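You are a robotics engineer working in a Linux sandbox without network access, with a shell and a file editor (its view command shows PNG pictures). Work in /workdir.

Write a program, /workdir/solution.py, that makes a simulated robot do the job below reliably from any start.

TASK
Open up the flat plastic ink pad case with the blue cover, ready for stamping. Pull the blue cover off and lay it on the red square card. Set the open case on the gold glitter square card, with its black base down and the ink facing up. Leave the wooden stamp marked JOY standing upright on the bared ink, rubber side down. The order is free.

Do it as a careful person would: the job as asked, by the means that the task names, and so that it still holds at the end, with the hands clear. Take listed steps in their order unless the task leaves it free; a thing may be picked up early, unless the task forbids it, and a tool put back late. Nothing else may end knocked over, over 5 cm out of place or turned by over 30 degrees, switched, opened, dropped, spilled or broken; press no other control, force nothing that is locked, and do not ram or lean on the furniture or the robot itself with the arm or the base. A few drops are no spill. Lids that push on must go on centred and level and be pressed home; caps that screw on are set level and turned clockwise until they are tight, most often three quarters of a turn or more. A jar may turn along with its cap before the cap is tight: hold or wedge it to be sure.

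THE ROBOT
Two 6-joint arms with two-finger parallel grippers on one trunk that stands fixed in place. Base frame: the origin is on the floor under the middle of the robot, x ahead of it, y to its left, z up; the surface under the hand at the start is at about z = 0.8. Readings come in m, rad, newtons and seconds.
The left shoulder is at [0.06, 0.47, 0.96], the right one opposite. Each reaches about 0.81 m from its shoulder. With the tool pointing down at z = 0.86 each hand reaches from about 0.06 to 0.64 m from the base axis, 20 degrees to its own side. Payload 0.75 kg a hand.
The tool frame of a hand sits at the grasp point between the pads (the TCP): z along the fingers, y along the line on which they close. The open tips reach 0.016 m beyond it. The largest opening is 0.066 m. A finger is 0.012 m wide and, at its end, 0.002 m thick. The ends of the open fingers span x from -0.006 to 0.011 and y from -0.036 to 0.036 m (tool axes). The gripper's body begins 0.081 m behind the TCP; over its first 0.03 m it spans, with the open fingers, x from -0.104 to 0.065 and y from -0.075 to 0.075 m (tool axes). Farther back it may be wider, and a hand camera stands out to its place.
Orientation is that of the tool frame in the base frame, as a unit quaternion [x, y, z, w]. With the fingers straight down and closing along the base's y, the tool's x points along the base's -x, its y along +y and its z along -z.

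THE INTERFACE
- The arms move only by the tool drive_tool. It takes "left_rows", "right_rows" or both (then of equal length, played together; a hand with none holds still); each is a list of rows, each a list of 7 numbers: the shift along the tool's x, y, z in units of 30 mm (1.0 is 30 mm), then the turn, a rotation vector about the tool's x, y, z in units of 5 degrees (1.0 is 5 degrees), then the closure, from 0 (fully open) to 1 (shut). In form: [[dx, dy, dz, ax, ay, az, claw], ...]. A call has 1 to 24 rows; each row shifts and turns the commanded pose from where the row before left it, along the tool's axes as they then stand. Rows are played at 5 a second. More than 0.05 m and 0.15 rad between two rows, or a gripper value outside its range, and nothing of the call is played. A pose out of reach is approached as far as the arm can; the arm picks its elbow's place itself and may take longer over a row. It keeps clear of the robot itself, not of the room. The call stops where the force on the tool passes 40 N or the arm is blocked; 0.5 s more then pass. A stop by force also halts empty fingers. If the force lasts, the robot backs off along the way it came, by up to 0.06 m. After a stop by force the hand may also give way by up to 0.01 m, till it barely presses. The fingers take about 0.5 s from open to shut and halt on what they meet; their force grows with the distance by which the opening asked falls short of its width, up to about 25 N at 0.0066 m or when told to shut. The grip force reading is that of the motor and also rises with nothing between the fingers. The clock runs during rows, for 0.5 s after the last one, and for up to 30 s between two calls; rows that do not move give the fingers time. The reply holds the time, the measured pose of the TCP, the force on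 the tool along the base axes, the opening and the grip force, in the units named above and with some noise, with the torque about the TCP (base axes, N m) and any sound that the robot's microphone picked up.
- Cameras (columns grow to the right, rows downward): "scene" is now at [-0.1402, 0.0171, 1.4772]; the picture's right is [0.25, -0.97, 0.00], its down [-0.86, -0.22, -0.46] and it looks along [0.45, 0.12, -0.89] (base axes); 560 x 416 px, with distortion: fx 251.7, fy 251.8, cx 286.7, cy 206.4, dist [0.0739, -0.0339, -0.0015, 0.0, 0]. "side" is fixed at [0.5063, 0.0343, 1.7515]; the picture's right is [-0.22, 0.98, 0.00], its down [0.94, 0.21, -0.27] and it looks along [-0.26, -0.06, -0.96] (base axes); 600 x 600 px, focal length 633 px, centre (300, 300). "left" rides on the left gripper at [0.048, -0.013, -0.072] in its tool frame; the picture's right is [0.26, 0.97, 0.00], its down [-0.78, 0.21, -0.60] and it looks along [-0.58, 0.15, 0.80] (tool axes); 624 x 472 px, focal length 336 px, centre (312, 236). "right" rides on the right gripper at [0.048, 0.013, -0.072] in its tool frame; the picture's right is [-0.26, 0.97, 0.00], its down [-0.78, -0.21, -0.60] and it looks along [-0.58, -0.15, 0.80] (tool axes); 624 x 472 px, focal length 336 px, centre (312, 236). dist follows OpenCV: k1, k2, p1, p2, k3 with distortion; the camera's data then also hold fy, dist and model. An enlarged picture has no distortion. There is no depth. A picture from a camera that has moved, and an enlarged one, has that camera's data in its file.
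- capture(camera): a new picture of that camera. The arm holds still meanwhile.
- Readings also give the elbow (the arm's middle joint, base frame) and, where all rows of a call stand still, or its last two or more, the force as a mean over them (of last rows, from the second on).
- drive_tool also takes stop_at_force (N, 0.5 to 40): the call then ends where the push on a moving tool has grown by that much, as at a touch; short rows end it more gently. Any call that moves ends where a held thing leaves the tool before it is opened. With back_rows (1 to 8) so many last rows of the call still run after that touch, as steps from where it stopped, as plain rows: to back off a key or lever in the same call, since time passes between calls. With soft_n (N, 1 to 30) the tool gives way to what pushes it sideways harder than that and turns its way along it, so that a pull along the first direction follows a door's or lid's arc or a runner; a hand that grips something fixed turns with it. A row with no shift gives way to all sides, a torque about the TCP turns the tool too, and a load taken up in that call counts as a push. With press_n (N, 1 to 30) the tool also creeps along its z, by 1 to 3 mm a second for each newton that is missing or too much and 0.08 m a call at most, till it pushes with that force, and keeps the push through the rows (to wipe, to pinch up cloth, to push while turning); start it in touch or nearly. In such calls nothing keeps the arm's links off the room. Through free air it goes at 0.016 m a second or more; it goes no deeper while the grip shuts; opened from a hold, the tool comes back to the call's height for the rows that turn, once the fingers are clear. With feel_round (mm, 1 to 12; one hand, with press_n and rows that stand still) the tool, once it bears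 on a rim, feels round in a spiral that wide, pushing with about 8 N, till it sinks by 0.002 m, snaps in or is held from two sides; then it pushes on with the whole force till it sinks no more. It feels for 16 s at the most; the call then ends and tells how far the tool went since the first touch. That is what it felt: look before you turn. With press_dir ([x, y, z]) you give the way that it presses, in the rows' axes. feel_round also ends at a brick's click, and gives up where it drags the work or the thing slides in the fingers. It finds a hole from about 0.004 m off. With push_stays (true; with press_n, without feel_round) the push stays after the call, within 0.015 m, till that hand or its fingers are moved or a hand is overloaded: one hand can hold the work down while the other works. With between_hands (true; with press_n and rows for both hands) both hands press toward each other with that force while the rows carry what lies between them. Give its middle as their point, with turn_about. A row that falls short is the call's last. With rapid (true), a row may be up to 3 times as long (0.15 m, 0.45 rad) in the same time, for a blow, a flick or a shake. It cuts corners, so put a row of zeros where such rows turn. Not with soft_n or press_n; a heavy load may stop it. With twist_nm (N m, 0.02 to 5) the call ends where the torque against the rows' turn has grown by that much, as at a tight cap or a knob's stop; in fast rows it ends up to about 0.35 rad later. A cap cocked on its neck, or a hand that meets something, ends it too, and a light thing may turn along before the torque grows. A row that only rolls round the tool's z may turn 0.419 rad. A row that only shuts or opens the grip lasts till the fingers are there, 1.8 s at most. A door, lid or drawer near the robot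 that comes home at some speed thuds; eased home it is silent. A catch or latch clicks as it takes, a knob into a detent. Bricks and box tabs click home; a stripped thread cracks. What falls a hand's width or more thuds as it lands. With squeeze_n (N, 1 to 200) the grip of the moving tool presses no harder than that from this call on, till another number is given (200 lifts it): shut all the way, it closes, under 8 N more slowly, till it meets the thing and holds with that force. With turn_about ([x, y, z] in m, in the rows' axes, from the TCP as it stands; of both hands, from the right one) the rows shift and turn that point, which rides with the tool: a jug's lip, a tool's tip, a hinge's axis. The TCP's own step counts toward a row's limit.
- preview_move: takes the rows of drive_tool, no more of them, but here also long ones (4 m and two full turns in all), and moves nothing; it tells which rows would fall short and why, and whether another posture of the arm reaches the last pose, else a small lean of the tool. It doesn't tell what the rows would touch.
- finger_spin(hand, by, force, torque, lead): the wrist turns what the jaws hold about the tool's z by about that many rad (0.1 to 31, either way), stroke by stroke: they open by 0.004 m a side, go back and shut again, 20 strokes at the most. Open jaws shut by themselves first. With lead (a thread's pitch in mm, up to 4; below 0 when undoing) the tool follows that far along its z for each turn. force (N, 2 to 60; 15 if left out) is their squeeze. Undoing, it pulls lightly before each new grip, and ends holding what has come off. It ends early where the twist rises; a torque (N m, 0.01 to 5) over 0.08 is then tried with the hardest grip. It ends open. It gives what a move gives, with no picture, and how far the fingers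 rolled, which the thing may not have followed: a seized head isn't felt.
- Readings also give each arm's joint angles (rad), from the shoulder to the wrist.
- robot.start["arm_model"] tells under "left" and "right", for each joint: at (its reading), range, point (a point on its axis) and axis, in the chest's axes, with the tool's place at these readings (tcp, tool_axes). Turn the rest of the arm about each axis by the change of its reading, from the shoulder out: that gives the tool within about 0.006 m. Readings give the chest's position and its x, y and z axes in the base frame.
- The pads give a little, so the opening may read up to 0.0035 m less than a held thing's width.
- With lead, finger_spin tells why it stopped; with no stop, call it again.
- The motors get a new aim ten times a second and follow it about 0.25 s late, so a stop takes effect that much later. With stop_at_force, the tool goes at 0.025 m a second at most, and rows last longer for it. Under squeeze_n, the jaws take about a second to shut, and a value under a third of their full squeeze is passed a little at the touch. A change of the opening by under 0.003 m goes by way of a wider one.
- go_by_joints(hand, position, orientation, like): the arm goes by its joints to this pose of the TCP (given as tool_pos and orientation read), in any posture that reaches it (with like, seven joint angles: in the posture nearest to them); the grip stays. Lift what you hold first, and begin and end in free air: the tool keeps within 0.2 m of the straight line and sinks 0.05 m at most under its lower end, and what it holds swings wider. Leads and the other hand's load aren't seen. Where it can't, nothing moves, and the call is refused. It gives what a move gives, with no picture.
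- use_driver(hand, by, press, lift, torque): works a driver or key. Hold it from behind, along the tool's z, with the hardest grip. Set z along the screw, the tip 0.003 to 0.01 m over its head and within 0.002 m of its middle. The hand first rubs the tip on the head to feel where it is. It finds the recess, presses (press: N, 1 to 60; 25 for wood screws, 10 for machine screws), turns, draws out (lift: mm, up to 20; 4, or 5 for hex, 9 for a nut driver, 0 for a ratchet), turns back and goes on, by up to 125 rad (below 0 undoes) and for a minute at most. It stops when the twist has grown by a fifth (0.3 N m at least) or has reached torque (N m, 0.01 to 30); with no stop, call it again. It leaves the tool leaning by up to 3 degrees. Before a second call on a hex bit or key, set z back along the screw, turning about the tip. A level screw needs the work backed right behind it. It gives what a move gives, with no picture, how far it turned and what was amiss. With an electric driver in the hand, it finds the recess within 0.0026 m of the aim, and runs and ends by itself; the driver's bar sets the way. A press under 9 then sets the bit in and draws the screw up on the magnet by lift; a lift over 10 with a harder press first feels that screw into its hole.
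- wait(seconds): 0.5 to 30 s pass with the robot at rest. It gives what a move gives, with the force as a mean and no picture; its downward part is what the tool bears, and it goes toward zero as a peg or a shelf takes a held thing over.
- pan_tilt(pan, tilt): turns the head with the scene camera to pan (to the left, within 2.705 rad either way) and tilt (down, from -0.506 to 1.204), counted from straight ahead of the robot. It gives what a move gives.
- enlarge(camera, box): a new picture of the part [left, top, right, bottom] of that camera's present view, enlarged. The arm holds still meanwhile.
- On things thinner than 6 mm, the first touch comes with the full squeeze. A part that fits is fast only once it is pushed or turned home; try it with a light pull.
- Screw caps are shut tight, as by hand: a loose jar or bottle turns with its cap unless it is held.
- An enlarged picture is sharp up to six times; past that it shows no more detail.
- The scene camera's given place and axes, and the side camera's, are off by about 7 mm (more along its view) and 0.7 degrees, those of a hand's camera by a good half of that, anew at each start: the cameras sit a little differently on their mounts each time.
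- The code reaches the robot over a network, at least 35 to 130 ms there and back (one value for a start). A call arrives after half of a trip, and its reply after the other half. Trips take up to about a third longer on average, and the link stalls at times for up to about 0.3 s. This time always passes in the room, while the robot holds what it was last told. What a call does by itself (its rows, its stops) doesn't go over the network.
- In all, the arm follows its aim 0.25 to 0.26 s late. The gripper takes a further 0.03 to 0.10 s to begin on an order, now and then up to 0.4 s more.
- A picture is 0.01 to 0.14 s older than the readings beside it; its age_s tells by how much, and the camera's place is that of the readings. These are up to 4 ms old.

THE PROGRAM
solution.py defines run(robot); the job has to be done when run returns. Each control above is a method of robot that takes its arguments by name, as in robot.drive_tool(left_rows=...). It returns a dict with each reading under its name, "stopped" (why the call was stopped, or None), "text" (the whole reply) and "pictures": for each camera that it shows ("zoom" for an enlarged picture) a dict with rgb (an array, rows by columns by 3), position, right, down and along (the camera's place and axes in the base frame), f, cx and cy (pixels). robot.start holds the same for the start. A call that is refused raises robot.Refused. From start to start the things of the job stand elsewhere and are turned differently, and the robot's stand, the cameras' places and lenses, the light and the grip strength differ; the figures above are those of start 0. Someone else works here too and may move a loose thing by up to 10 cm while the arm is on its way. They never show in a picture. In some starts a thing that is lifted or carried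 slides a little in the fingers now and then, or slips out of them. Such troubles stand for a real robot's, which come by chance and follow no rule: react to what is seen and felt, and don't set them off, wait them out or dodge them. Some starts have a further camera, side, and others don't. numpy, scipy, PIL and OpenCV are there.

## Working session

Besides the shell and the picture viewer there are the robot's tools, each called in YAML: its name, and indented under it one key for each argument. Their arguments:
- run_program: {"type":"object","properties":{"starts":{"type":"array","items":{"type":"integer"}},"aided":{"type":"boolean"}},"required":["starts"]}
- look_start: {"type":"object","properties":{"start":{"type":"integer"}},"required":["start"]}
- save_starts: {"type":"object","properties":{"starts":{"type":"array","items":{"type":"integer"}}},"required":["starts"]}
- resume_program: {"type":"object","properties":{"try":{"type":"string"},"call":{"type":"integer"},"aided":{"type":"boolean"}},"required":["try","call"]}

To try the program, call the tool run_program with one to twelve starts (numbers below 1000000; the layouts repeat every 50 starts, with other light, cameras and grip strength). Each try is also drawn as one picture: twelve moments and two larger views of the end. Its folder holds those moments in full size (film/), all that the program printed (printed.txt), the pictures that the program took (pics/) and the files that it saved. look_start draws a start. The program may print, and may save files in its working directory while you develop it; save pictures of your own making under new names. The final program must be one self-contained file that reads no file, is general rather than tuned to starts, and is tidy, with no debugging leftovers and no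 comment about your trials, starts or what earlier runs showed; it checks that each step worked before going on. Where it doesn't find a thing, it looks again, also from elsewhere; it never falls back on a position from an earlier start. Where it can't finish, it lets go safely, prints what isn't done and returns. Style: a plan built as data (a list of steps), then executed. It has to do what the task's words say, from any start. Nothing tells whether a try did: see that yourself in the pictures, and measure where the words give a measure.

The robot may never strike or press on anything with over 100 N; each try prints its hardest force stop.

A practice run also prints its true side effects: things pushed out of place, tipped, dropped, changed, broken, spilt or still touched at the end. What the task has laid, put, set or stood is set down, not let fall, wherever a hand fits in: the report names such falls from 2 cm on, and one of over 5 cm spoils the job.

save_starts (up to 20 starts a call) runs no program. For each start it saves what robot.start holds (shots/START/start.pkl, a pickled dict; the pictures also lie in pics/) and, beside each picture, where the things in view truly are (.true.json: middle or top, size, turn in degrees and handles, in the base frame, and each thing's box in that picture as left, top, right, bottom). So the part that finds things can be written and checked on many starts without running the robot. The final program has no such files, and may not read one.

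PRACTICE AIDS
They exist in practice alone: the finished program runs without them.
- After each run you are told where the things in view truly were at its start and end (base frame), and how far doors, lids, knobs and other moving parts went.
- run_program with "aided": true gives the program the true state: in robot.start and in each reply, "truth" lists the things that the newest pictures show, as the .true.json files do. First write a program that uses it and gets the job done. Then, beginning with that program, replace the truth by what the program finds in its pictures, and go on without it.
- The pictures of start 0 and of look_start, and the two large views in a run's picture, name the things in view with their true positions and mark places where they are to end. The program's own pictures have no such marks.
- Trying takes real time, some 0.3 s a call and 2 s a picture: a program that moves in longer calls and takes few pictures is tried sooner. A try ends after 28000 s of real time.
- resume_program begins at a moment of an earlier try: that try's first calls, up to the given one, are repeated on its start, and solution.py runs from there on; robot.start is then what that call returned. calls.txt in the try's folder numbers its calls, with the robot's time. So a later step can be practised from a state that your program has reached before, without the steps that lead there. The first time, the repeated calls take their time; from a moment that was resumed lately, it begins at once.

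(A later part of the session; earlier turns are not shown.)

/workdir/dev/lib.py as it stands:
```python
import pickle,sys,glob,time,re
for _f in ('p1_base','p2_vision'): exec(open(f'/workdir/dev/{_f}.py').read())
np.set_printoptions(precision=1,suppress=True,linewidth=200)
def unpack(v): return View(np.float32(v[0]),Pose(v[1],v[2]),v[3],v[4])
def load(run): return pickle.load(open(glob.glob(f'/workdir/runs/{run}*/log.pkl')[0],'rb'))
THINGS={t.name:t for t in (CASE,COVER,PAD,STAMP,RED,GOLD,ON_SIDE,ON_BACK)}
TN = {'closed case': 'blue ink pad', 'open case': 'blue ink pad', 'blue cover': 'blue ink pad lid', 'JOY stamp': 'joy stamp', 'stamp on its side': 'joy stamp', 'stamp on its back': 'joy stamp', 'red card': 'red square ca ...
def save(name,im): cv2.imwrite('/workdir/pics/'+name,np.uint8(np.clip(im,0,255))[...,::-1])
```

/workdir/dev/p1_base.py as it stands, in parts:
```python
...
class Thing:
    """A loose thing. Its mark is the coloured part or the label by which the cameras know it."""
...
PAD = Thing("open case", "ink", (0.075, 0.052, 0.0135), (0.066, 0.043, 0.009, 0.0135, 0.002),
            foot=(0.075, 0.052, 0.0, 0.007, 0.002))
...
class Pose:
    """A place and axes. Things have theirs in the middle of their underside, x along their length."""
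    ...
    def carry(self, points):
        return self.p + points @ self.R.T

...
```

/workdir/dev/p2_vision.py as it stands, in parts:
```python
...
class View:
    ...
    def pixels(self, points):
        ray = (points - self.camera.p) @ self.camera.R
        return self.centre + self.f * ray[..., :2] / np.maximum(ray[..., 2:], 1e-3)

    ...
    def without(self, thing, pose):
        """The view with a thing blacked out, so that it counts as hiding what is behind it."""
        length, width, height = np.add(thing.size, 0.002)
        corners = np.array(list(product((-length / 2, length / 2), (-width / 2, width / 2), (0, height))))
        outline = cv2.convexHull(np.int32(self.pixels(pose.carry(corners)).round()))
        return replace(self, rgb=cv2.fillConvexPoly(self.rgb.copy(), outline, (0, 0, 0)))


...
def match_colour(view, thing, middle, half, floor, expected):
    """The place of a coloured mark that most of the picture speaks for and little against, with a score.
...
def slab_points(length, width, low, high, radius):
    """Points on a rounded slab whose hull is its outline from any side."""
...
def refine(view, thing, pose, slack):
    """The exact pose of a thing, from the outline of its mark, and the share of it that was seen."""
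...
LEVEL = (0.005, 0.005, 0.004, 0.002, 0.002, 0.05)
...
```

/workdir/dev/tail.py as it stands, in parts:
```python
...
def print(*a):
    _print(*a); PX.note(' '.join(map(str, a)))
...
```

```bash
cd /workdir; cat > dev/aims2.py <<'E'
import sys; sys.path.insert(0,'/workdir/dev')
from lib import *
cases=pickle.load(open('/workdir/dev/aims.pkl','rb'))
N=lambda x: np.linalg.norm(x,axis=1)
for name in ('red card','open case'):
    C=[c for c in cases if c['e'][3]==name]; T=THINGS[name]
    pre=[]
    for c in C:
        e=c['e']; h=e[5][2]; v=unpack(e[2]).without(THINGS[h[0]],Pose(h[1],h[2])); g=Pose(*e[4])
        s,p=match_colour(v,T,g.p[:2],np.array([.12,.12]),g.p[2],g); pre.append((v,g,p))
    err=lambda ps: np.array([((p.p-c['f'][6][0])-c['true'])[:2]*1000 for p,c in zip(ps,C)])
    a=err([p for v,g,p in pre]); print(name,'coarse rms %.1f'%np.sqrt((N(a)**2).mean()),np.sort(N(a))[-6:])
    for z in (0.004,0.001,0.0005,0.0002,0.0001):
        sl=(0.005,0.005,z,0.002,0.002,0.05)
        F=[refine(v,T,p,sl) for v,g,p in pre]
        a=err([x if s>0.35 else p for (x,s),(v,g,p) in zip(F,pre)]); print(name,z,'rms %.1f'%np.sqrt((N(a)**2).mean()),'mean',a.mean(0),np.sort(N(a))[-6:],'share',np.sort([s for x,s in F])[[0,3,10]]*100)
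E
python3 dev/aims2.py
```

```text
red card coarse rms 2.6 [2.4 2.6 4.5 4.5 4.6 7.3]
red card 0.004 rms 1.7 mean [-0.3  0.4] [1.7 1.7 2.4 3.  3.1 4.3] share [48.5 52.1 62.7]
red card 0.001 rms 2.4 mean [-0.5  0.2] [2.3 2.9 3.6 3.9 4.5 7.4] share [38.2 45.6 62.2]
red card 0.0005 rms 2.7 mean [-0.5  0.6] [2.9 2.9 4.5 4.7 5.6 7.4] share [33.5 41.1 52.8]
red card 0.0002 rms 2.8 mean [-0.5  0.8] [2.9 2.9 4.6 4.7 5.6 7.4] share [37.8 39.6 46.1]
red card 0.0001 rms 2.8 mean [-0.5  0.8] [2.9 2.9 4.7 5.1 5.6 7.4] share [35.3 38.9 46.1]
open case coarse rms 3.4 [4.4 4.6 5.  5.2 5.5 5.7]
open case 0.004 rms 3.7 mean [ 1.5 -0.5] [4.1 4.1 4.9 5.2 7.9 9.6] share [27.6 36.2 43.5]
open case 0.001 rms 3.5 mean [1.6 0.4] [4.2 4.2 4.5 5.2 5.4 8.1] share [24.6 35.6 40.9]
open case 0.0005 rms 3.7 mean [1.6 0.4] [4.8 5.  5.2 5.4 5.6 8.2] share [22.2 35.6 39.7]
open case 0.0002 rms 3.7 mean [1.6 0.4] [4.8 5.1 5.3 5.4 5.6 8.2] share [22.7 35.6 39.3]
open case 0.0001 rms 3.7 mean [1.6 0.4] [4.8 5.1 5.3 5.4 5.6 8.2] share [22.7 35.6 39.3]
```

```bash
cd /workdir; cat > dev/aims3.py <<'E'
import sys; sys.path.insert(0,'/workdir/dev')
from lib import *
cases=pickle.load(open('/workdir/dev/aims.pkl','rb'))
N=lambda x: np.linalg.norm(x,axis=1)
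C=[c for c in cases if c['e'][3]=='open case']; pre=[]
for c in C:
    e=c['e']; h=e[5][2]; v=unpack(e[2]).without(THINGS[h[0]],Pose(h[1],h[2])); g=Pose(*e[4])
    s,p=match_colour(v,PAD,g.p[:2],np.array([.12,.12]),g.p[2],g); pre.append((v,g,p))
err=lambda ps: np.array([((p.p-c['f'][6][0])-c['true'])[:2]*1000 for p,c in zip(ps,C)])
def loc(a): return np.array([(c['e'][4][1][:2,:2].T@x)*(1,1 if c['side']=='l' else -1) for x,c in zip(a,C)])
a=loc(err([Pose(*c['e'][6]) for c in C])); print('logged mean',a.mean(0),'sd',a.std(0))
for mark in ((0.066,0.043,0.009,0.0135,0.002),(0.066,0.043,0.012,0.0135,0.002),(0.066,0.043,0.007,0.0135,0.002),(0.067,0.044,0.009,0.0135,0.002)):
  for z in (0.004,0.001):
    T=Thing('x','cover',PAD.size,mark); sl=(0.005,0.005,z,0.002,0.002,0.05)
    F=[refine(v,T,p,sl) for v,g,p in pre]
    a=loc(err([x for x,s in F])); print(mark,z,'rms %.1f'%np.sqrt((N(a)**2).mean()),'mean',a.mean(0),'sd',a.std(0),np.sort(N(a))[-5:],'share',np.sort([s for x,s in F])[[0,3,13]]*100,'dz %.1f'%np.mean([(x.p[2]-p.p[2])*1000 for (x,s),(v,g,p) in zip(F,pre)]))
ims=[]
for (v,g,p),c in list(zip(pre,C))[:12]:
    T=Thing('x','cover',PAD.size,PAD.mark); x,s=refine(v,T,p,LEVEL)
    im=np.ascontiguousarray(np.uint8(v.rgb)); cc=np.clip(v.pixels(x.p).astype(int),(120,120),(504,352))
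    cv2.polylines(im,[cv2.convexHull(np.int32(v.pixels(x.carry(slab_points(*PAD.mark)))*16))],True,(0,255,0),1,cv2.LINE_AA,4)
    cv2.polylines(im,[cv2.convexHull(np.int32(v.pixels(Pose(*c['e'][6]).carry(slab_points(*PAD.foot)))*16))],True,(255,0,255),1,cv2.LINE_AA,4)
    ims.append(cv2.resize(im[cc[1]-120:cc[1]+120,cc[0]-100:cc[0]+100],None,fx=1.4,fy=1.4))
save('m.png',np.vstack([np.hstack(ims[:6]),np.hstack(ims[6:])]))
E
python3 dev/aims3.py
```

```text
logged mean [-0.4  1.5] sd [2.9 1.7]
(0.066, 0.043, 0.009, 0.0135, 0.002) 0.004 rms 4.2 mean [0.8 0.9] sd [3.5 2. ] [5.4 6.  6.1 6.4 9.7] share [31.3 50.  65.8] dz -1.5
(0.066, 0.043, 0.009, 0.0135, 0.002) 0.001 rms 3.7 mean [1.4 0.8] sd [2.7 2. ] [4.9 5.1 5.2 6.4 7.2] share [23.  42.7 57.6] dz -0.2
(0.066, 0.043, 0.012, 0.0135, 0.002) 0.004 rms 4.2 mean [0.7 0.9] sd [3.5 2. ] [5.6 5.8 5.9 6.2 9.5] share [31.9 50.9 65.8] dz -2.2
(0.066, 0.043, 0.012, 0.0135, 0.002) 0.001 rms 3.8 mean [1.7 0.8] sd [2.6 2. ] [5.3 5.4 5.5 6.3 7.6] share [28.5 41.1 55.1] dz -0.3
(0.066, 0.043, 0.007, 0.0135, 0.002) 0.004 rms 4.3 mean [0.9 0.9] sd [3.6 2. ] [5.4 6.1 6.2 6.5 9.7] share [31.3 50.  66.4] dz -1.2
(0.066, 0.043, 0.007, 0.0135, 0.002) 0.001 rms 3.7 mean [1.3 0.8] sd [2.7 2. ] [4.9 4.9 5.1 6.3 7.5] share [23.  37.3 49.6] dz -0.1
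(0.067, 0.044, 0.009, 0.0135, 0.002) 0.004 rms 4.1 mean [-0.3  0.8] sd [3.5 2.1] [5.4 5.8 6.1 6.9 8.3] share [19.5 46.5 65.5] dz -3.5
(0.067, 0.044, 0.009, 0.0135, 0.002) 0.001 rms 4.0 mean [2.  0.6] sd [2.5 2.3] [5.  5.2 5.4 7.2 9.4] share [19.5 38.3 56.4] dz 0.0
```

View /workdir/pics/m.png

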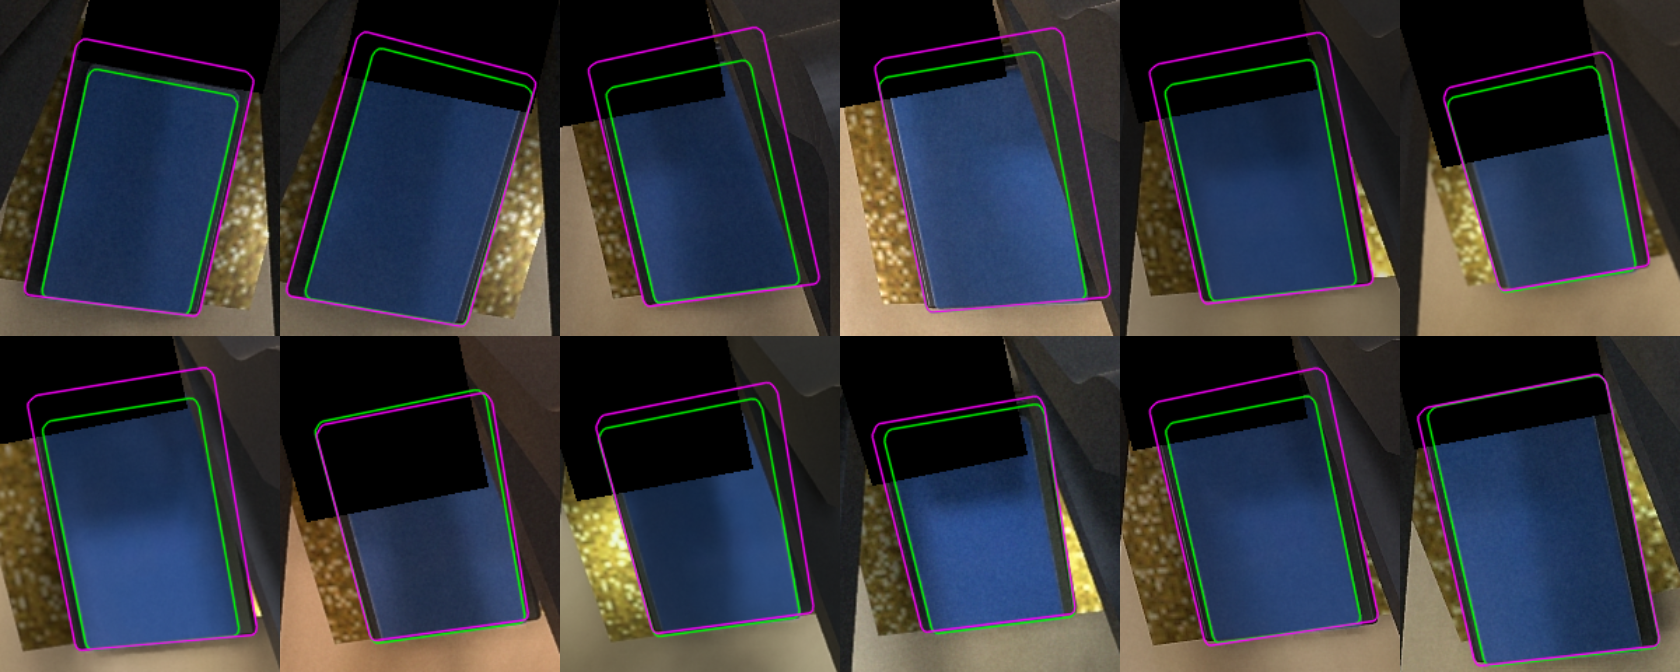

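```bash
cd /workdir && cat build.sh && wc -l dev/p*.py && cat dev/p1_base.py dev/p2_vision.py
```

```text
#!/bin/bash
cd /workdir; cat dev/p1_base.py dev/p2_vision.py dev/p3_arm.py dev/p4_job.py > solution.py
[ "$1" = dev ] && cat dev/tail.py >> solution.py
python -c "import ast;ast.parse(open('solution.py').read())"; python -m pyflakes solution.py 2>/dev/null; wc -l solution.py
  129 dev/p1_base.py
  357 dev/p2_vision.py
  148 dev/p3_arm.py
  472 dev/p4_job.py
   21 dev/probe.py
 1127 total
"""Open the ink pad: cover onto the red card, open case onto the gold card, JOY stamp onto the ink.

The cover is a friction fit, so one hand holds the case down while the other pulls the cover off.
The head camera tells roughly where things are. Each hand then measures them with its own camera,
against its own fingertips, because the arms' readings are some millimetres and degrees off.
Lengths are in metres and angles in radians, in the base frame.
"""
from contextlib import suppress
from dataclasses import dataclass, replace
from itertools import product
from typing import Callable

import cv2
import numpy as np
from scipy.ndimage import map_coordinates
from scipy.spatial.transform import Rotation

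TABLE = 0.8
UP = np.array([0.0, 0.0, 1.0])
DEG = np.pi / 180
MM = 0.001


@dataclass(frozen=True)
class Thing:
    """A loose thing. Its mark is the coloured part or the label by which the cameras know it."""
    name: str
    look: str             # "cover", "ink", "red", "gold", "label", "foam" or "rubber"
    size: tuple           # length, width, height
    mark: tuple           # a slab: length, width, lower and upper height, corner radius
    foot: tuple = None    # a dark slab under the mark, if that has the sharper outline

    @property
    def symmetry(self):
        """The least turn after which it has the same outline."""
        return np.pi / 2 if self.size[0] == self.size[1] else np.pi


CASE = Thing("closed case", "cover", (0.075, 0.052, 0.018), (0.075, 0.052, 0.007, 0.018, 0.003))
COVER = Thing("blue cover", "cover", (0.075, 0.052, 0.011), (0.075, 0.052, 0.0, 0.011, 0.003))
PAD = Thing("open case", "ink", (0.075, 0.052, 0.0135), (0.066, 0.043, 0.009, 0.0135, 0.002),
            foot=(0.075, 0.052, 0.0, 0.007, 0.002))
STAMP = Thing("JOY stamp", "label", (0.050, 0.030, 0.026), (0.0455, 0.0256, 0.026, 0.026, 0.0018))
RED = Thing("red card", "red", (0.08, 0.08, 0.0), (0.08, 0.08, 0.0, 0.0, 0.0))
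GOLD = Thing("gold card", "gold", (0.08, 0.08, 0.0), (0.08, 0.08, 0.0, 0.0, 0.0))

# The stamp once it has fallen over. A quarter roll towards x brings it nearer to standing.
ON_SIDE = Thing("stamp on its side", "foam", (0.026, 0.050, 0.030), (0.006, 0.051, 0.029, 0.029, 0.0))
ON_BACK = Thing("stamp on its back", "rubber", (0.030, 0.050, 0.026), (0.0265, 0.0465, 0.0255, 0.0255, 0.0))
STAMPS = (STAMP, ON_SIDE, ON_BACK)


class Trouble(Exception):
    """A step did not go as it should."""


class NotSeen(Trouble):
    """A hand's camera does not show a thing."""


class OutOfReach(Trouble):
    """No single hand can both take a thing and set it down where it belongs."""


# ---------------------------------------------------------------- geometry

def rotation(vector):
    return Rotation.from_rotvec(vector).as_matrix()


def rotation_vector(matrix):
    return Rotation.from_matrix(matrix).as_rotvec()


def squared(axes):
    """The rotation whose columns are nearest to these three axes."""
    return Rotation.from_matrix(np.transpose(axes)).as_matrix()


def about_up(angle):
    return rotation(UP * angle)


def wrap(angle, period=2 * np.pi):
    return (angle + period / 2) % period - period / 2


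@dataclass(frozen=True)
class Pose:
    """A place and axes. Things have theirs in the middle of their underside, x along their length."""
    p: np.ndarray
    R: np.ndarray

    def __matmul__(self, other):
        return Pose(self.p + self.R @ other.p, self.R @ other.R)

    def inverse(self):
        return Pose(-self.R.T @ self.p, self.R.T)

    def carry(self, points):
        return self.p + points @ self.R.T

    def shifted(self, by):
        return Pose(self.p + by, self.R)

    def turned(self, angle):
        return Pose(self.p, self.R @ about_up(angle))

    @property
    def yaw(self):
        return np.arctan2(self.R[1, 0], self.R[0, 0])


def level(xy, yaw, z=TABLE):
    return Pose(np.array([xy[0], xy[1], z]), about_up(yaw))


def ahead(pose, distance):
    return pose.shifted(pose.R[:, 0] * distance)


def at_height(pose, z):
    return level(pose.p, pose.yaw, z)


def apart(a, b):
    return np.linalg.norm(a.p[:2] - b.p[:2])


# ---------------------------------------------------------------- vision

# Strokes of the stamp's label in mm from its middle, and their width.
LETTERS = [[(-6.3, 6.6), (-6.3, -4.6), (-7.3, -6.2), (-9.6, -6.2), (-10.6, -4.6), (-10.6, -1.5)],
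           [(-2.1, -4.8), (-2.1, 4.8), (-1, 6.3), (1.2, 6.3), (2.3, 4.8), (2.3, -4.8), (1.2, -6.3),
            (-1, -6.3), (-2.1, -4.8)],
           [(6.1, 6.5), (8.3, -0.3), (8.3, -6.5)], [(10.3, 6.5), (8.3, -0.3)]]
LETTER_WIDTH, BORDER_WIDTH = 2.8, 0.8

# Outline of the fingers in the left hand's camera: four corners each, in tool axes, with y counted
# from the jaw's face. The right hand's camera is its mirror image.
FINGERS = np.array([[[14.5, -16.5, -16.6], [8.8, 0.5, 16.9], [-1.2, 0.8, 15.8], [-15.3, -3.1, -20.1]],
                    [[14.6, 15.8, -15.1], [8.6, 0.4, 16.4], [-1.8, 0.5, 16.5], [-16.1, 4.7, -20.8]]]) * MM


@dataclass(frozen=True)
class View:
    """A picture without distortion and the pose of its camera (axes: right, down, along)."""
    rgb: np.ndarray
    camera: Pose
    f: float
    centre: np.ndarray

    @staticmethod
    def of(picture):
        camera = Pose(np.array(picture["position"]), squared([picture[axis] for axis in ("right", "down", "along")]))
        return View(np.asarray(picture["rgb"], np.float32), camera, picture["f"],
                    np.array([picture["cx"], picture["cy"]]) - 0.5)

    def pixels(self, points):
        ray = (points - self.camera.p) @ self.camera.R
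        return self.centre + self.f * ray[..., :2] / np.maximum(ray[..., 2:], 1e-3)

    def from_above(self, middle, half, z, step):
        """The plane at height z as a map (rows along y, columns along x), where it is seen, its grid."""
        xs, ys = (m + np.arange(-h, h, step) for m, h in zip(middle, half))
        grid = np.dstack(np.meshgrid(xs, ys) + (np.full((len(ys), len(xs)), z),))
        uv = self.pixels(grid).astype(np.float32)
        shrink = self.f * step / abs(self.camera.p[2] - z)
        rgb = blur(self.rgb, 0.4 * shrink) if shrink > 1.5 else self.rgb
        seen = ((uv > 0) & (uv < np.array(rgb.shape[1::-1]) - 1)).all(axis=2)
        return cv2.remap(rgb, uv, None, cv2.INTER_LINEAR, borderMode=cv2.BORDER_REPLICATE), seen, grid

    def without(self, thing, pose):
        """The view with a thing blacked out, so that it counts as hiding what is behind it."""
        length, width, height = np.add(thing.size, 0.002)
        corners = np.array(list(product((-length / 2, length / 2), (-width / 2, width / 2), (0, height))))
        outline = cv2.convexHull(np.int32(self.pixels(pose.carry(corners)).round()))
        return replace(self, rgb=cv2.fillConvexPoly(self.rgb.copy(), outline, (0, 0, 0)))


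def blur(image, sigma):
    return cv2.GaussianBlur(image, (0, 0), sigma)


def disc(size):
    return cv2.getStructuringElement(cv2.MORPH_ELLIPSE, (size, size))


def reshaped(mask, operation, size):
    return cv2.morphologyEx(np.uint8(mask), operation, disc(size)) > 0


def pinkness(r, g, b):
    """High on the stamp's rubber, and alike on its wood and the table."""
    return (r - 2 * g + b) / (r + 2 * g + b + 40)


def evidence(rgb, seen, look):
    """For a map in 1 mm steps: 1 where a look shows, -1 where it doesn't, 0 where it may be hidden."""
    r, g, b = np.moveaxis(blur(rgb, 0.8), 2, 0)
    grey = rgb.mean(axis=2)
    wood = seen & (r > 1.15 * b) & (grey > 45)
    if wood.sum() < 100:
        return np.zeros(seen.shape, np.float32)
    blue = reshaped((b - r > 0.22 * (b + r + 20)) & (b - g > 0.1 * (b + g + 20)), cv2.MORPH_CLOSE, 13)
    hidden = blue | (grey < 0.42 * np.median(grey[wood]))
    pink = pinkness(r, g, b) - np.median(pinkness(r, g, b)[wood])
    if look == "red":
        shows = r - g > 0.3 * (r + g + 20)
    elif look == "rubber":
        shows = pink > 0.08
    elif look == "foam":
        stripe = cv2.morphologyEx((b - r) / (b + r + 20), cv2.MORPH_TOPHAT, disc(9)) > 0.05
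        shows = reshaped(stripe & reshaped(pink > 0.02, cv2.MORPH_DILATE, 7) & ~hidden, cv2.MORPH_DILATE, 5)
    elif look == "gold":
        yellow = blur((g - b) / (g + b + 20), 1.2)
        sparkle = np.abs(blur(grey, 0.6) - blur(grey, 2.0)) / (blur(grey, 2.0) + 10)
        sparkle = cv2.medianBlur(np.uint8(np.minimum(blur(sparkle, 1.0) * 1000, 255)), 7) / 1000
        shows = (yellow - np.median(yellow[wood]) + 3 * sparkle > 0.2) & (sparkle > 0.012) & (yellow > 0.1)
        shows &= r - g < 0.3 * (r + g + 20)
        glare = reshaped(np.minimum(r, g) > 240, cv2.MORPH_CLOSE, 9)
        hidden = reshaped((hidden | glare) & ~shows, cv2.MORPH_DILATE, 5)
        shows = reshaped(shows | hidden | ~seen, cv2.MORPH_ERODE, 5) & ~hidden
    else:
        count, patches = cv2.connectedComponents(np.uint8(blue & seen))
        strokes = reshaped(blue, cv2.MORPH_ERODE, 5) & (cv2.morphologyEx(r, cv2.MORPH_TOPHAT, disc(9)) > 0.3 * b)
        lettered = (np.bincount(patches[strokes], minlength=count) > 80)[patches]
        # Cover and ink are the same blue, and one patch where the cover has fallen onto the case.
        shows = blue & (lettered & reshaped(strokes, cv2.MORPH_DILATE, 33) if look == "cover" else ~lettered)
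        hidden |= (b > r) & (grey > 120)
    return np.float32(np.where(shows, 1, np.where(hidden, 0, -1)) * seen)


def rectangle_kernels(length, width, yaw, step):
    """Weights of a turned rectangle and of a band around it."""
    reach = int((np.hypot(length, width) / 2 + 0.012) / step)
    x, y = np.meshgrid(*[np.arange(-reach, reach + 1) * step] * 2)
    out = np.maximum(np.abs(x * np.cos(yaw) + y * np.sin(yaw)) - length / 2,
                     np.abs(y * np.cos(yaw) - x * np.sin(yaw)) - width / 2)
    inside = np.clip(0.5 - out / step, 0, 1)
    band = np.clip(0.5 - (out - 0.008) / step, 0, 1) - inside
    return np.float32(inside / inside.sum()), np.float32(band / band.sum())


def match_colour(view, thing, middle, half, floor, expected):
    """The place of a coloured mark that most of the picture speaks for and little against, with a score.

    A mark that is partly hidden fits in several ways: of these, the one nearest the expected pose wins.
    """
    length, width, low, high, _ = thing.mark
    rgb, seen, grid = view.from_above(middle, np.add(half, 0.06), floor + (low + high) / 2, MM)
    votes = evidence(rgb, seen, thing.look)
    allowed = (np.abs(grid[..., :2] - middle) <= half).all(axis=2)
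    nearness = np.exp(-np.square((grid - expected.p)[..., :2] / 0.025).sum(axis=2)) if expected else 0 * votes
    best = (0.0, None)
    for step, yaws in ((2, np.arange(0, thing.symmetry, 4 * DEG)), (1, np.arange(-3, 4) * DEG)):
        pro, contra = (blur(np.maximum(sign * votes, 0), 0.4 * step)[::step, ::step] for sign in (1, -1))
        best, yaws = (0.0, None), yaws + (best[1].yaw if best[1] else 0)
        for yaw in yaws:
            inside, band = rectangle_kernels(length, width, yaw, step * MM)
            shown, missing, framed, spilt = (cv2.filter2D(image, -1, kernel, borderType=cv2.BORDER_CONSTANT)
                                             for kernel in (inside, band) for image in
                                             ((pro, contra) if kernel is inside else (contra, pro)))
            score = (shown + framed / 2 - missing - spilt / 2) / 1.5
            score *= allowed[::step, ::step] & (shown > 0.12) & (missing < 0.25 * shown + 0.04) & (spilt < 0.45)
            if expected:
                alignment = np.exp(-(wrap(yaw - expected.yaw, thing.symmetry) / 0.3) ** 2)
                score *= 1 + 0.3 * alignment * nearness[::step, ::step]
            at = np.unravel_index(score.argmax(), score.shape)
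            if score[at] > best[0]:
                best = (score[at], level(grid[::step, ::step][at], yaw, floor))
        if best[1] is None:
            break
    return best


def match_foam(view, thing, middle, half, floor, expected):
    """A stamp on its side, by the grey stripe of foam between its wood and its rubber."""
    def rubber_ahead(pose):
        line = np.linspace((0.0028, -0.02, thing.mark[3]), (0.0028, 0.02, thing.mark[3]), 40)
        column, row = view.pixels(pose.carry(line)).T
        return pinkness(*(map_coordinates(view.rgb[..., c], [row, column], order=1) for c in range(3))).mean()

    score, stripe = match_colour(view, thing, middle, half, floor, expected)
    return score, stripe and ahead(max(stripe, stripe.turned(np.pi), key=rubber_ahead), -0.009)


def detail(image):
    """An image without its broad shading and glare."""
    return image - blur(image, 4)


def label_template():
    """The stamp's top in 1 mm steps: light wood, dark letters and border."""
    image = np.full((290, 490), 255, np.uint8)
    length, width = STAMP.mark[0] / MM / 2, STAMP.mark[1] / MM / 2
    border = [(-length, -width), (length, -width), (length, width), (-length, width), (-length, -width)]
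    for line, thickness in [(stroke, LETTER_WIDTH) for stroke in LETTERS] + [(border, BORDER_WIDTH)]:
        cv2.polylines(image, [np.int32(np.array(line) * 10 + (245, 145))], False, 0, int(thickness * 10))
    return detail(blur(np.float32(cv2.resize(image, (49, 29), interpolation=cv2.INTER_AREA)), 0.9))


def match_label(view, thing, middle, half, floor, expected):
    """The place where the label fits best, among dark spots on wood and where it is expected, with a score."""
    rgb, seen, grid = view.from_above(middle, np.add(half, 0.03), floor + thing.mark[3], MM)
    grey = blur(rgb.mean(axis=2), 0.7)
    smooth = blur(rgb, 8)
    wooden = (smooth[..., 0] > 1.15 * smooth[..., 2]) | (smooth[..., 0] > np.maximum(smooth[..., 2], 180))
    likely = seen & wooden & (np.abs(grid[..., :2] - middle) <= half).all(axis=2)
    letters = (blur(grey, 14) - blur(grey, 5)) / (blur(grey, 14) + 10) * likely
    peaks = np.argwhere((letters == cv2.dilate(letters, np.ones((15, 15)))) & (letters > 0.03))
    image, template, best = detail(grey), label_template(), (0.0, None)
    spots = sorted(peaks, key=lambda at: -letters[tuple(at)])[:25]
    if expected:
        spots += list(np.argwhere(np.abs(grid - expected.p)[..., :2].max(axis=2) < 0.6 * MM)[:1])
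    for row, column in spots:
        for yaw in np.arange(0, 360, 4) * DEG:
            axes = about_up(yaw)[:2, :2]
            onto_map = np.c_[axes, np.array([column, row]) - axes @ (33, 23)]
            patch = cv2.warpAffine(image, onto_map, (67, 47), flags=cv2.INTER_LINEAR | cv2.WARP_INVERSE_MAP)
            _, score, _, corner = cv2.minMaxLoc(cv2.matchTemplate(patch, template, cv2.TM_CCOEFF_NORMED))
            if score > best[0]:
                best = (score, level(grid[row, column, :2] + axes @ np.subtract(corner, 9) * MM, yaw, floor))
    return best


def slab_points(length, width, low, high, radius):
    """Points on a rounded slab whose hull is its outline from any side."""
    bevel = min(0.0015, (high - low) / 4)
    rings = [(low, 0.0), (high - bevel, 0.0), (high - 0.3 * bevel, 0.3 * bevel), (high, bevel)]
    return np.array([[sx * (length / 2 - radius + (radius - inset) * np.cos(angle)),
                      sy * (width / 2 - radius + (radius - inset) * np.sin(angle)), z]
                     for sx in (-1, 1) for sy in (-1, 1) for z, inset in rings
                     for angle in np.linspace(0, np.pi / 2, 4)])


def sample_outline(corners, pixels):
    """Points along a chain of corners, some four pixels apart, and their normals in the picture."""
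    points, normals = [], []
    for a, b, way in zip(corners, corners[1:], np.diff(pixels, axis=0)):
        count = int(np.linalg.norm(way) / 4)
        if count >= 4:
            points.append(a + np.outer((np.arange(1, count - 1) + 0.5) / count, b - a))
            normals.append(np.tile([way[1], -way[0]] / np.linalg.norm(way), (count - 2, 1)))
    if not points:
        return np.zeros((0, 3)), np.zeros((0, 2))
    return np.vstack(points), np.vstack(normals)


def find_edges(image, pixels, normals, reach, line):
    """Along each normal: how far off the strongest fall (or dark line) lies, and how strong it is."""
    offsets = np.arange(-reach - 3, reach + 3.01, 0.5)
    at = pixels[:, None] + offsets[:, None] * normals[:, None]
    profile = map_coordinates(image, [at[..., 1], at[..., 0]], order=1, cval=np.nan)
    if line:
        response = np.minimum(profile[:, :-8], profile[:, 8:]) - profile[:, 4:-4]
    else:
        response = profile[:, 2:-6] - profile[:, 6:-2]
    response, offsets = np.nan_to_num(response), offsets[4:-4]
    strength = response.max(axis=1)
    close = np.abs(offsets - offsets[response.argmax(axis=1), None]) <= 2
    weight = np.maximum(response - 0.5 * strength[:, None], 0) * close + 1e-9
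    return (weight * offsets).sum(axis=1) / weight.sum(axis=1), strength


def fit_outline(view, image, outline, pose, slack, reaches, line=False):
    """Shift and turn a pose till its outline lies on the image's edges; slack bounds the six changes.

    outline(pose) gives points in the pose's axes and their normals. Returns the pose and the share
    of the outline that the picture confirms.
    """
    def moved(change):
        return Pose(pose.p + change[:3], rotation(change[3:]) @ pose.R)

    change, share = np.zeros(6), 0.0
    for reach in reaches:
        points, normals = outline(moved(change))
        if len(points) < 12:
            return pose, 0.0
        pixels = view.pixels(moved(change).carry(points))
        offset, strength = find_edges(image, pixels, normals, reach, line)
        clear = strength > max(5.0, 0.15 * np.percentile(strength, 80))
        slopes = np.array([((view.pixels(moved(change + nudge).carry(points)) - pixels) * normals).sum(axis=1)
                           for nudge in np.eye(6) * 1e-5]).T / 1e-5
        step, prior = np.zeros(6), 1 / np.square(slack)
        for scale in np.geomspace(reach, max(0.5, reach / 6), 6):
            weight = clear / (1 + ((offset - slopes @ step) / scale) ** 2) ** 2 / (2 + reach) * 2
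            step = np.linalg.solve(slopes.T @ (slopes * weight[:, None]) + np.diag(prior),
                                   slopes.T @ (weight * offset) - prior * change)
        change = change + step
        share = np.mean(clear & (np.abs(offset - slopes @ step) < 1.0))
    return moved(change), share


def refine(view, thing, pose, slack):
    """The exact pose of a thing, from the outline of its mark, and the share of it that was seen."""
    r, g, b = np.moveaxis(blur(view.rgb, 0.7), 2, 0)
    image = {"cover": b - r, "ink": np.minimum(b - r, 0), "red": r - g, "label": (r + g) / 2}.get(thing.look)
    if image is None:
        return pose, 0.0
    image[reshaped(~view.rgb.any(axis=2), cv2.MORPH_DILATE, 5)] = np.nan
    model = np.vstack([slab_points(*slab) for slab in (thing.mark, thing.foot) if slab])

    def outline(guess):
        pixels = view.pixels(guess.carry(model))
        hull = cv2.convexHull(np.float32(pixels), returnPoints=False)[:, 0]
        hull = np.append(hull, hull[0])
        return sample_outline(model[hull], pixels[hull])

    scale = view.f * MM / np.linalg.norm(view.camera.p - pose.p)
    wide = max(4.0, scale * (3 if thing.look == "label" else 7))
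    return fit_outline(view, image, outline, pose, np.array(slack), (wide, wide, wide / 2, 3, 2, 2),
                       line=thing.look == "label")


def locate_fingers(view, tool, opening, mirrored):
    """Where the tool is as its camera sees it, given where it is read, and the share of outline seen."""
    fingers = FINGERS + np.array([[[0, -0.5, 0]], [[0, 0.5, 0]]]) * opening
    fingers = [fingers[0, ::-1], fingers[1]]
    if mirrored:
        fingers = [finger[::-1] * (1, -1, 1) for finger in fingers]

    def outline(guess):
        parts = [sample_outline(finger[::-1], view.pixels(guess.carry(finger[::-1]))) for finger in fingers]
        return tuple(np.vstack(part) for part in zip(*parts))

    image = -blur(np.minimum(view.rgb.mean(axis=2), 130), 0.7)
    return fit_outline(view, image, outline, tool, np.array([0.005] * 3 + [0.004] * 3), (30, 24, 12, 6, 3, 2))


# How far a fit may shift (x, y, z) and turn (about x, y, z) from where it begins.
ANYHOW = (0.02, 0.02, 0.02, 0.1, 0.1, 0.2)
LEVEL = (0.005, 0.005, 0.004, 0.002, 0.002, 0.05)
ON_THE_TABLE = (0.005, 0.005, 0.0001, 0.001, 0.001, 0.05)


def locate(view, thing, middle, half, floor, expected, slack):
    """A score and the pose (or None) of a thing that rests at height floor within half of middle.

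    Its outline makes the pose exact, and backs a weak match that lies where the thing is expected.
    """
    match, least = {"label": (match_label, 0.64), "foam": (match_foam, 0.6),
                    "rubber": (match_colour, 0.76)}.get(thing.look, (match_colour, 0.2))
    score, pose = match(view, thing, np.asarray(middle[:2]), np.broadcast_to(half, 2), floor, expected)
    if score < 0.65 * least:
        return 0.0, None
    exact, share = refine(view, thing, pose, slack)
    if share < 0.7 and expected and apart(pose, expected) < 0.025:
        second, its_share = refine(view, thing, at_height(expected, floor), slack)
        if its_share > share + 0.15:
            exact, share = second, its_share
    if score > least or share > 0.7 and expected and apart(exact, expected) < 0.06:
        return score, exact if share > 0.35 else pose
    return 0.0, None


def overview(views, last):
    """Where the things are in these (view, middle, half), given where they were last."""
    def find(thing, among):
        fits = [(*locate(view, thing, middle, half, TABLE, last.get(thing), ON_THE_TABLE), view.camera.p)
                for view, middle, half in among]
        return max(fits, key=lambda fit: fit[0], default=(0.0, None, None))[1:]

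    seen, eyes, rest = {}, {}, views
    for thing in (STAMP, *((COVER, PAD) if PAD in last else (PAD, COVER)), RED, GOLD):
        seen[thing], eyes[thing] = find(thing, rest)
        if seen[thing] and thing in (STAMP, COVER):
            rest = [(view.without(thing, seen[thing]), middle, half) for view, middle, half in rest]
    if not seen[STAMP]:
        near = [(view, middle, half) for view, middle, half in views
                if STAMP not in last or apart(level(middle, 0), last[STAMP]) < 0.35]
        for thing in (ON_SIDE, ON_BACK):
            seen[thing], eyes[thing] = find(thing, near)
        # Seen aslant the two look alike, but on its back the foam lies nearer than the rubber.
        if seen[ON_SIDE] and seen[ON_BACK]:
            rubber_first = seen[ON_SIDE].R[:, 0] @ (eyes[ON_SIDE] - seen[ON_SIDE].p) > 0
            seen[ON_BACK if rubber_first else ON_SIDE] = None
    for stamp in STAMPS:
        if seen.get(stamp) and seen[PAD]:
            ray = eyes[stamp] - seen[stamp].p - UP * stamp.size[2]
            on_ink = seen[stamp].shifted(ray / ray[2] * PAD.size[2])
            if apart(on_ink, seen[PAD]) < 0.035:
                seen[stamp] = on_ink
    if seen[COVER] and not seen[PAD] and (PAD not in last or apart(seen[COVER], last[PAD]) < 0.04):
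        seen[CASE], seen[COVER] = find(CASE, views)[0], None
    return {thing: pose for thing, pose in seen.items() if pose}
```

```bash
cd /workdir && cat dev/p3_arm.py
```

```text
# ---------------------------------------------------------------- arms

JOINTS = [0, 1, 3, 4, 5, 6]                   # which of the seven readings are joints
MOST_ROWS = 24
FULL_OPENING = 0.066
TIP = np.array([-1.5, 0.0, 16.2]) * MM        # the lowest corner of a leaning finger, in tool axes

# A joint only follows once its command leads it by this much (falling, rising): friction and sag.
LEAD = np.array([[-3, -27, -7, -3, -4, -3], [3, 11, 8, 3, 4, 3]]) * 0.001


def hand_axes(heading, lean):
    """Fingers down, the camera's side towards heading, the wrist leaning back from there."""
    return about_up(heading) @ np.diag([1.0, -1.0, -1.0]) @ rotation([0, lean, 0])


class Arm:
    """An arm's kinematics, its last readings and its last command."""

    def __init__(self, start, side):
        model = start["arm_model"][side]
        chest = Pose(np.array(start["chest position"]), squared(start["chest axes"]))
        axes = np.array(model["axis"])[JOINTS] @ chest.R.T
        self.side = side
        self.axes = axes / np.linalg.norm(axes, axis=1, keepdims=True)
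        self.points = chest.carry(np.array(model["point"])[JOINTS])
        self.limits = np.array(model["range"])[JOINTS].T
        self.model_q = np.array(model["at"])[JOINTS]
        self.model_tool = chest @ Pose(np.array(model["tcp"]), squared(model["tool_axes"]))
        self.claw = 0.0
        self.lead = LEAD.copy()
        self.skew = np.eye(3)             # turns the tool's axes as they are read into the true ones
        self.fingers = np.zeros(3)        # how far off its reading the hand's camera sees the tool
        self.floor = TABLE                # the height at which this arm last met the table
        self.load = self.held = None      # the thing between the fingers, and its pose in tool axes
        self.origin = None                # where the load can be put back
        self.read(start)
        self.assume_command(0.0)

    def read(self, reply):
        self.reading = Pose(np.array(reply[self.side + "_tool_pos"]),
                            Rotation.from_quat(reply[self.side + "_orientation"]).as_matrix())
        self.opening = reply[self.side + "_opening"]
        q = np.array(reply[self.side + "_joint angles"])[JOINTS]
        exact = self.solve(self.reading, q)
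        self.q = q if exact is None else exact

    def assume_command(self, lead):
        """The robot has set the command itself: take it to lead the joints by this much."""
        self.aim_q = self.q + lead
        self.aim = self.reading @ self.forward(self.q)[0].inverse() @ self.forward(self.aim_q)[0]

    @property
    def tool(self):
        return Pose(self.reading.p, self.skew @ self.reading.R)

    def corrected(self, view):
        """A view of this hand's camera, placed so that it sees the fingers just where the tool is."""
        mount = (self.reading.inverse() @ view.camera).shifted(-self.fingers)
        return replace(view, camera=self.tool @ mount)

    def straighten(self, seen, axes):
        """Correct the tool's axes, given the true axes of a thing that it has seen; returns its pose then."""
        in_tool = self.tool.inverse() @ seen
        skew = axes @ seen.R.T @ self.skew
        if skew[2, 2] > np.cos(7 * DEG) and np.linalg.norm(rotation_vector(skew)) < 11 * DEG:
            self.skew = skew
        return self.tool @ in_tool

    def forward(self, q):
        """The tool's pose at these joint angles, and its Jacobian."""
        link, axes, points = Pose(np.zeros(3), np.eye(3)), [], []
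        for axis, point, turn in zip(self.axes, self.points, rotation(self.axes * (q - self.model_q)[:, None])):
            axes.append(link.R @ axis)
            points.append(link.carry(point))
            link = link @ Pose(point - turn @ point, turn)
        tool = link @ self.model_tool
        return tool, np.vstack([np.cross(axes, tool.p - points).T, np.transpose(axes)])

    def solve(self, goal, q):
        """Joint angles near q that put the tool at goal, or None."""
        for _ in range(12):
            tool, jacobian = self.forward(q)
            error = np.r_[goal.p - tool.p, rotation_vector(goal.R @ tool.R.T)]
            if np.abs(error).max() < 1e-5:
                return q
            step = np.linalg.solve(jacobian.T @ jacobian + 1e-6 * np.eye(6), jacobian.T @ error)
            q = np.clip(q + step / max(1.0, np.abs(step).max() / 0.3), *self.limits)
        return None

    def route(self, goal, q, stride=0.025):
        """Joint angles along a straight way from q to goal, turning whichever way the wrist can; or None."""
        start, goal = self.forward(q)[0], Pose(goal.p, self.skew.T @ goal.R)
        shorter = wrap(2 * np.arctan2(*Rotation.from_matrix(goal.R @ start.R.T).as_quat()[2:]))
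        for turn in (shorter, shorter - np.copysign(2 * np.pi, shorter)):
            bend = rotation_vector(start.R.T @ about_up(-turn) @ goal.R)
            length = max(np.linalg.norm(goal.p - start.p), (abs(turn) + np.linalg.norm(bend)) / 4)
            way = [q]
            for part in np.linspace(0, 1, int(length / stride) + 2)[1:]:
                axes = about_up(turn * part) @ start.R @ rotation(bend * part)
                way.append(self.solve(Pose(start.p + part * (goal.p - start.p), axes), way[-1]))
                if way[-1] is None:
                    break
            else:
                return np.array(way)
        return None

    def strain(self, goals):
        """How near the joints come to their limits at a series of goals: about 1 at ease, inf out of reach."""
        q, worst = self.q, 0.0
        for goal in goals:
            way = self.route(goal, q, stride=0.08)
            if way is None:
                return np.inf
            q = way[-1]
            spare = min((q - self.limits[0]).min(), (self.limits[1] - q).min(), q[2] - 22 * DEG)
            worst = max(worst, 1 + (15 * DEG / spare) ** 2 if spare > 8 * DEG else np.inf)
        return worst

    def commands_along(self, way):
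        """Commands that make the joints follow a way: each one leads its joint in the way it goes."""
        commands, last, lead = [], way[0], np.clip(self.aim_q - self.q, *self.lead)
        for q in way[1:]:
            moving = np.abs(q - last) > 0.001
            lead = np.where(moving, np.where(q > last, self.lead[1], self.lead[0]), lead)
            last = np.where(moving, q, last)
            commands.append(q + lead)
        return commands

    def learn_lead(self, way):
        """After a way through free air, each joint that was still moving lags by the lead that it needs."""
        going = way[-1] - way[-2]
        shown = np.array([going < -0.003, going > 0.003])
        self.lead += 0.5 * shown * (np.clip(self.aim_q - self.q, LEAD - 0.02, LEAD + 0.02) - self.lead)

    def rows_for(self, commands):
        """Rows for drive_tool that go through these commands, each with the command it leads to."""
        aim, aim_q, rows = self.aim, self.aim_q, []
        for q in commands:
            step = aim.inverse() @ self.forward(q)[0]
            count = int(max(np.linalg.norm(step.p) / 0.045, np.linalg.norm(rotation_vector(step.R)) / 0.13)) + 1
            for aim_q in np.linspace(aim_q, q, count + 1)[1:]:
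                before, aim = aim, self.forward(aim_q)[0]
                step = before.inverse() @ aim
                rows.append((np.r_[step.p / 0.03, rotation_vector(step.R) / (5 * DEG), self.claw].tolist(), aim, aim_q))
        return rows
```

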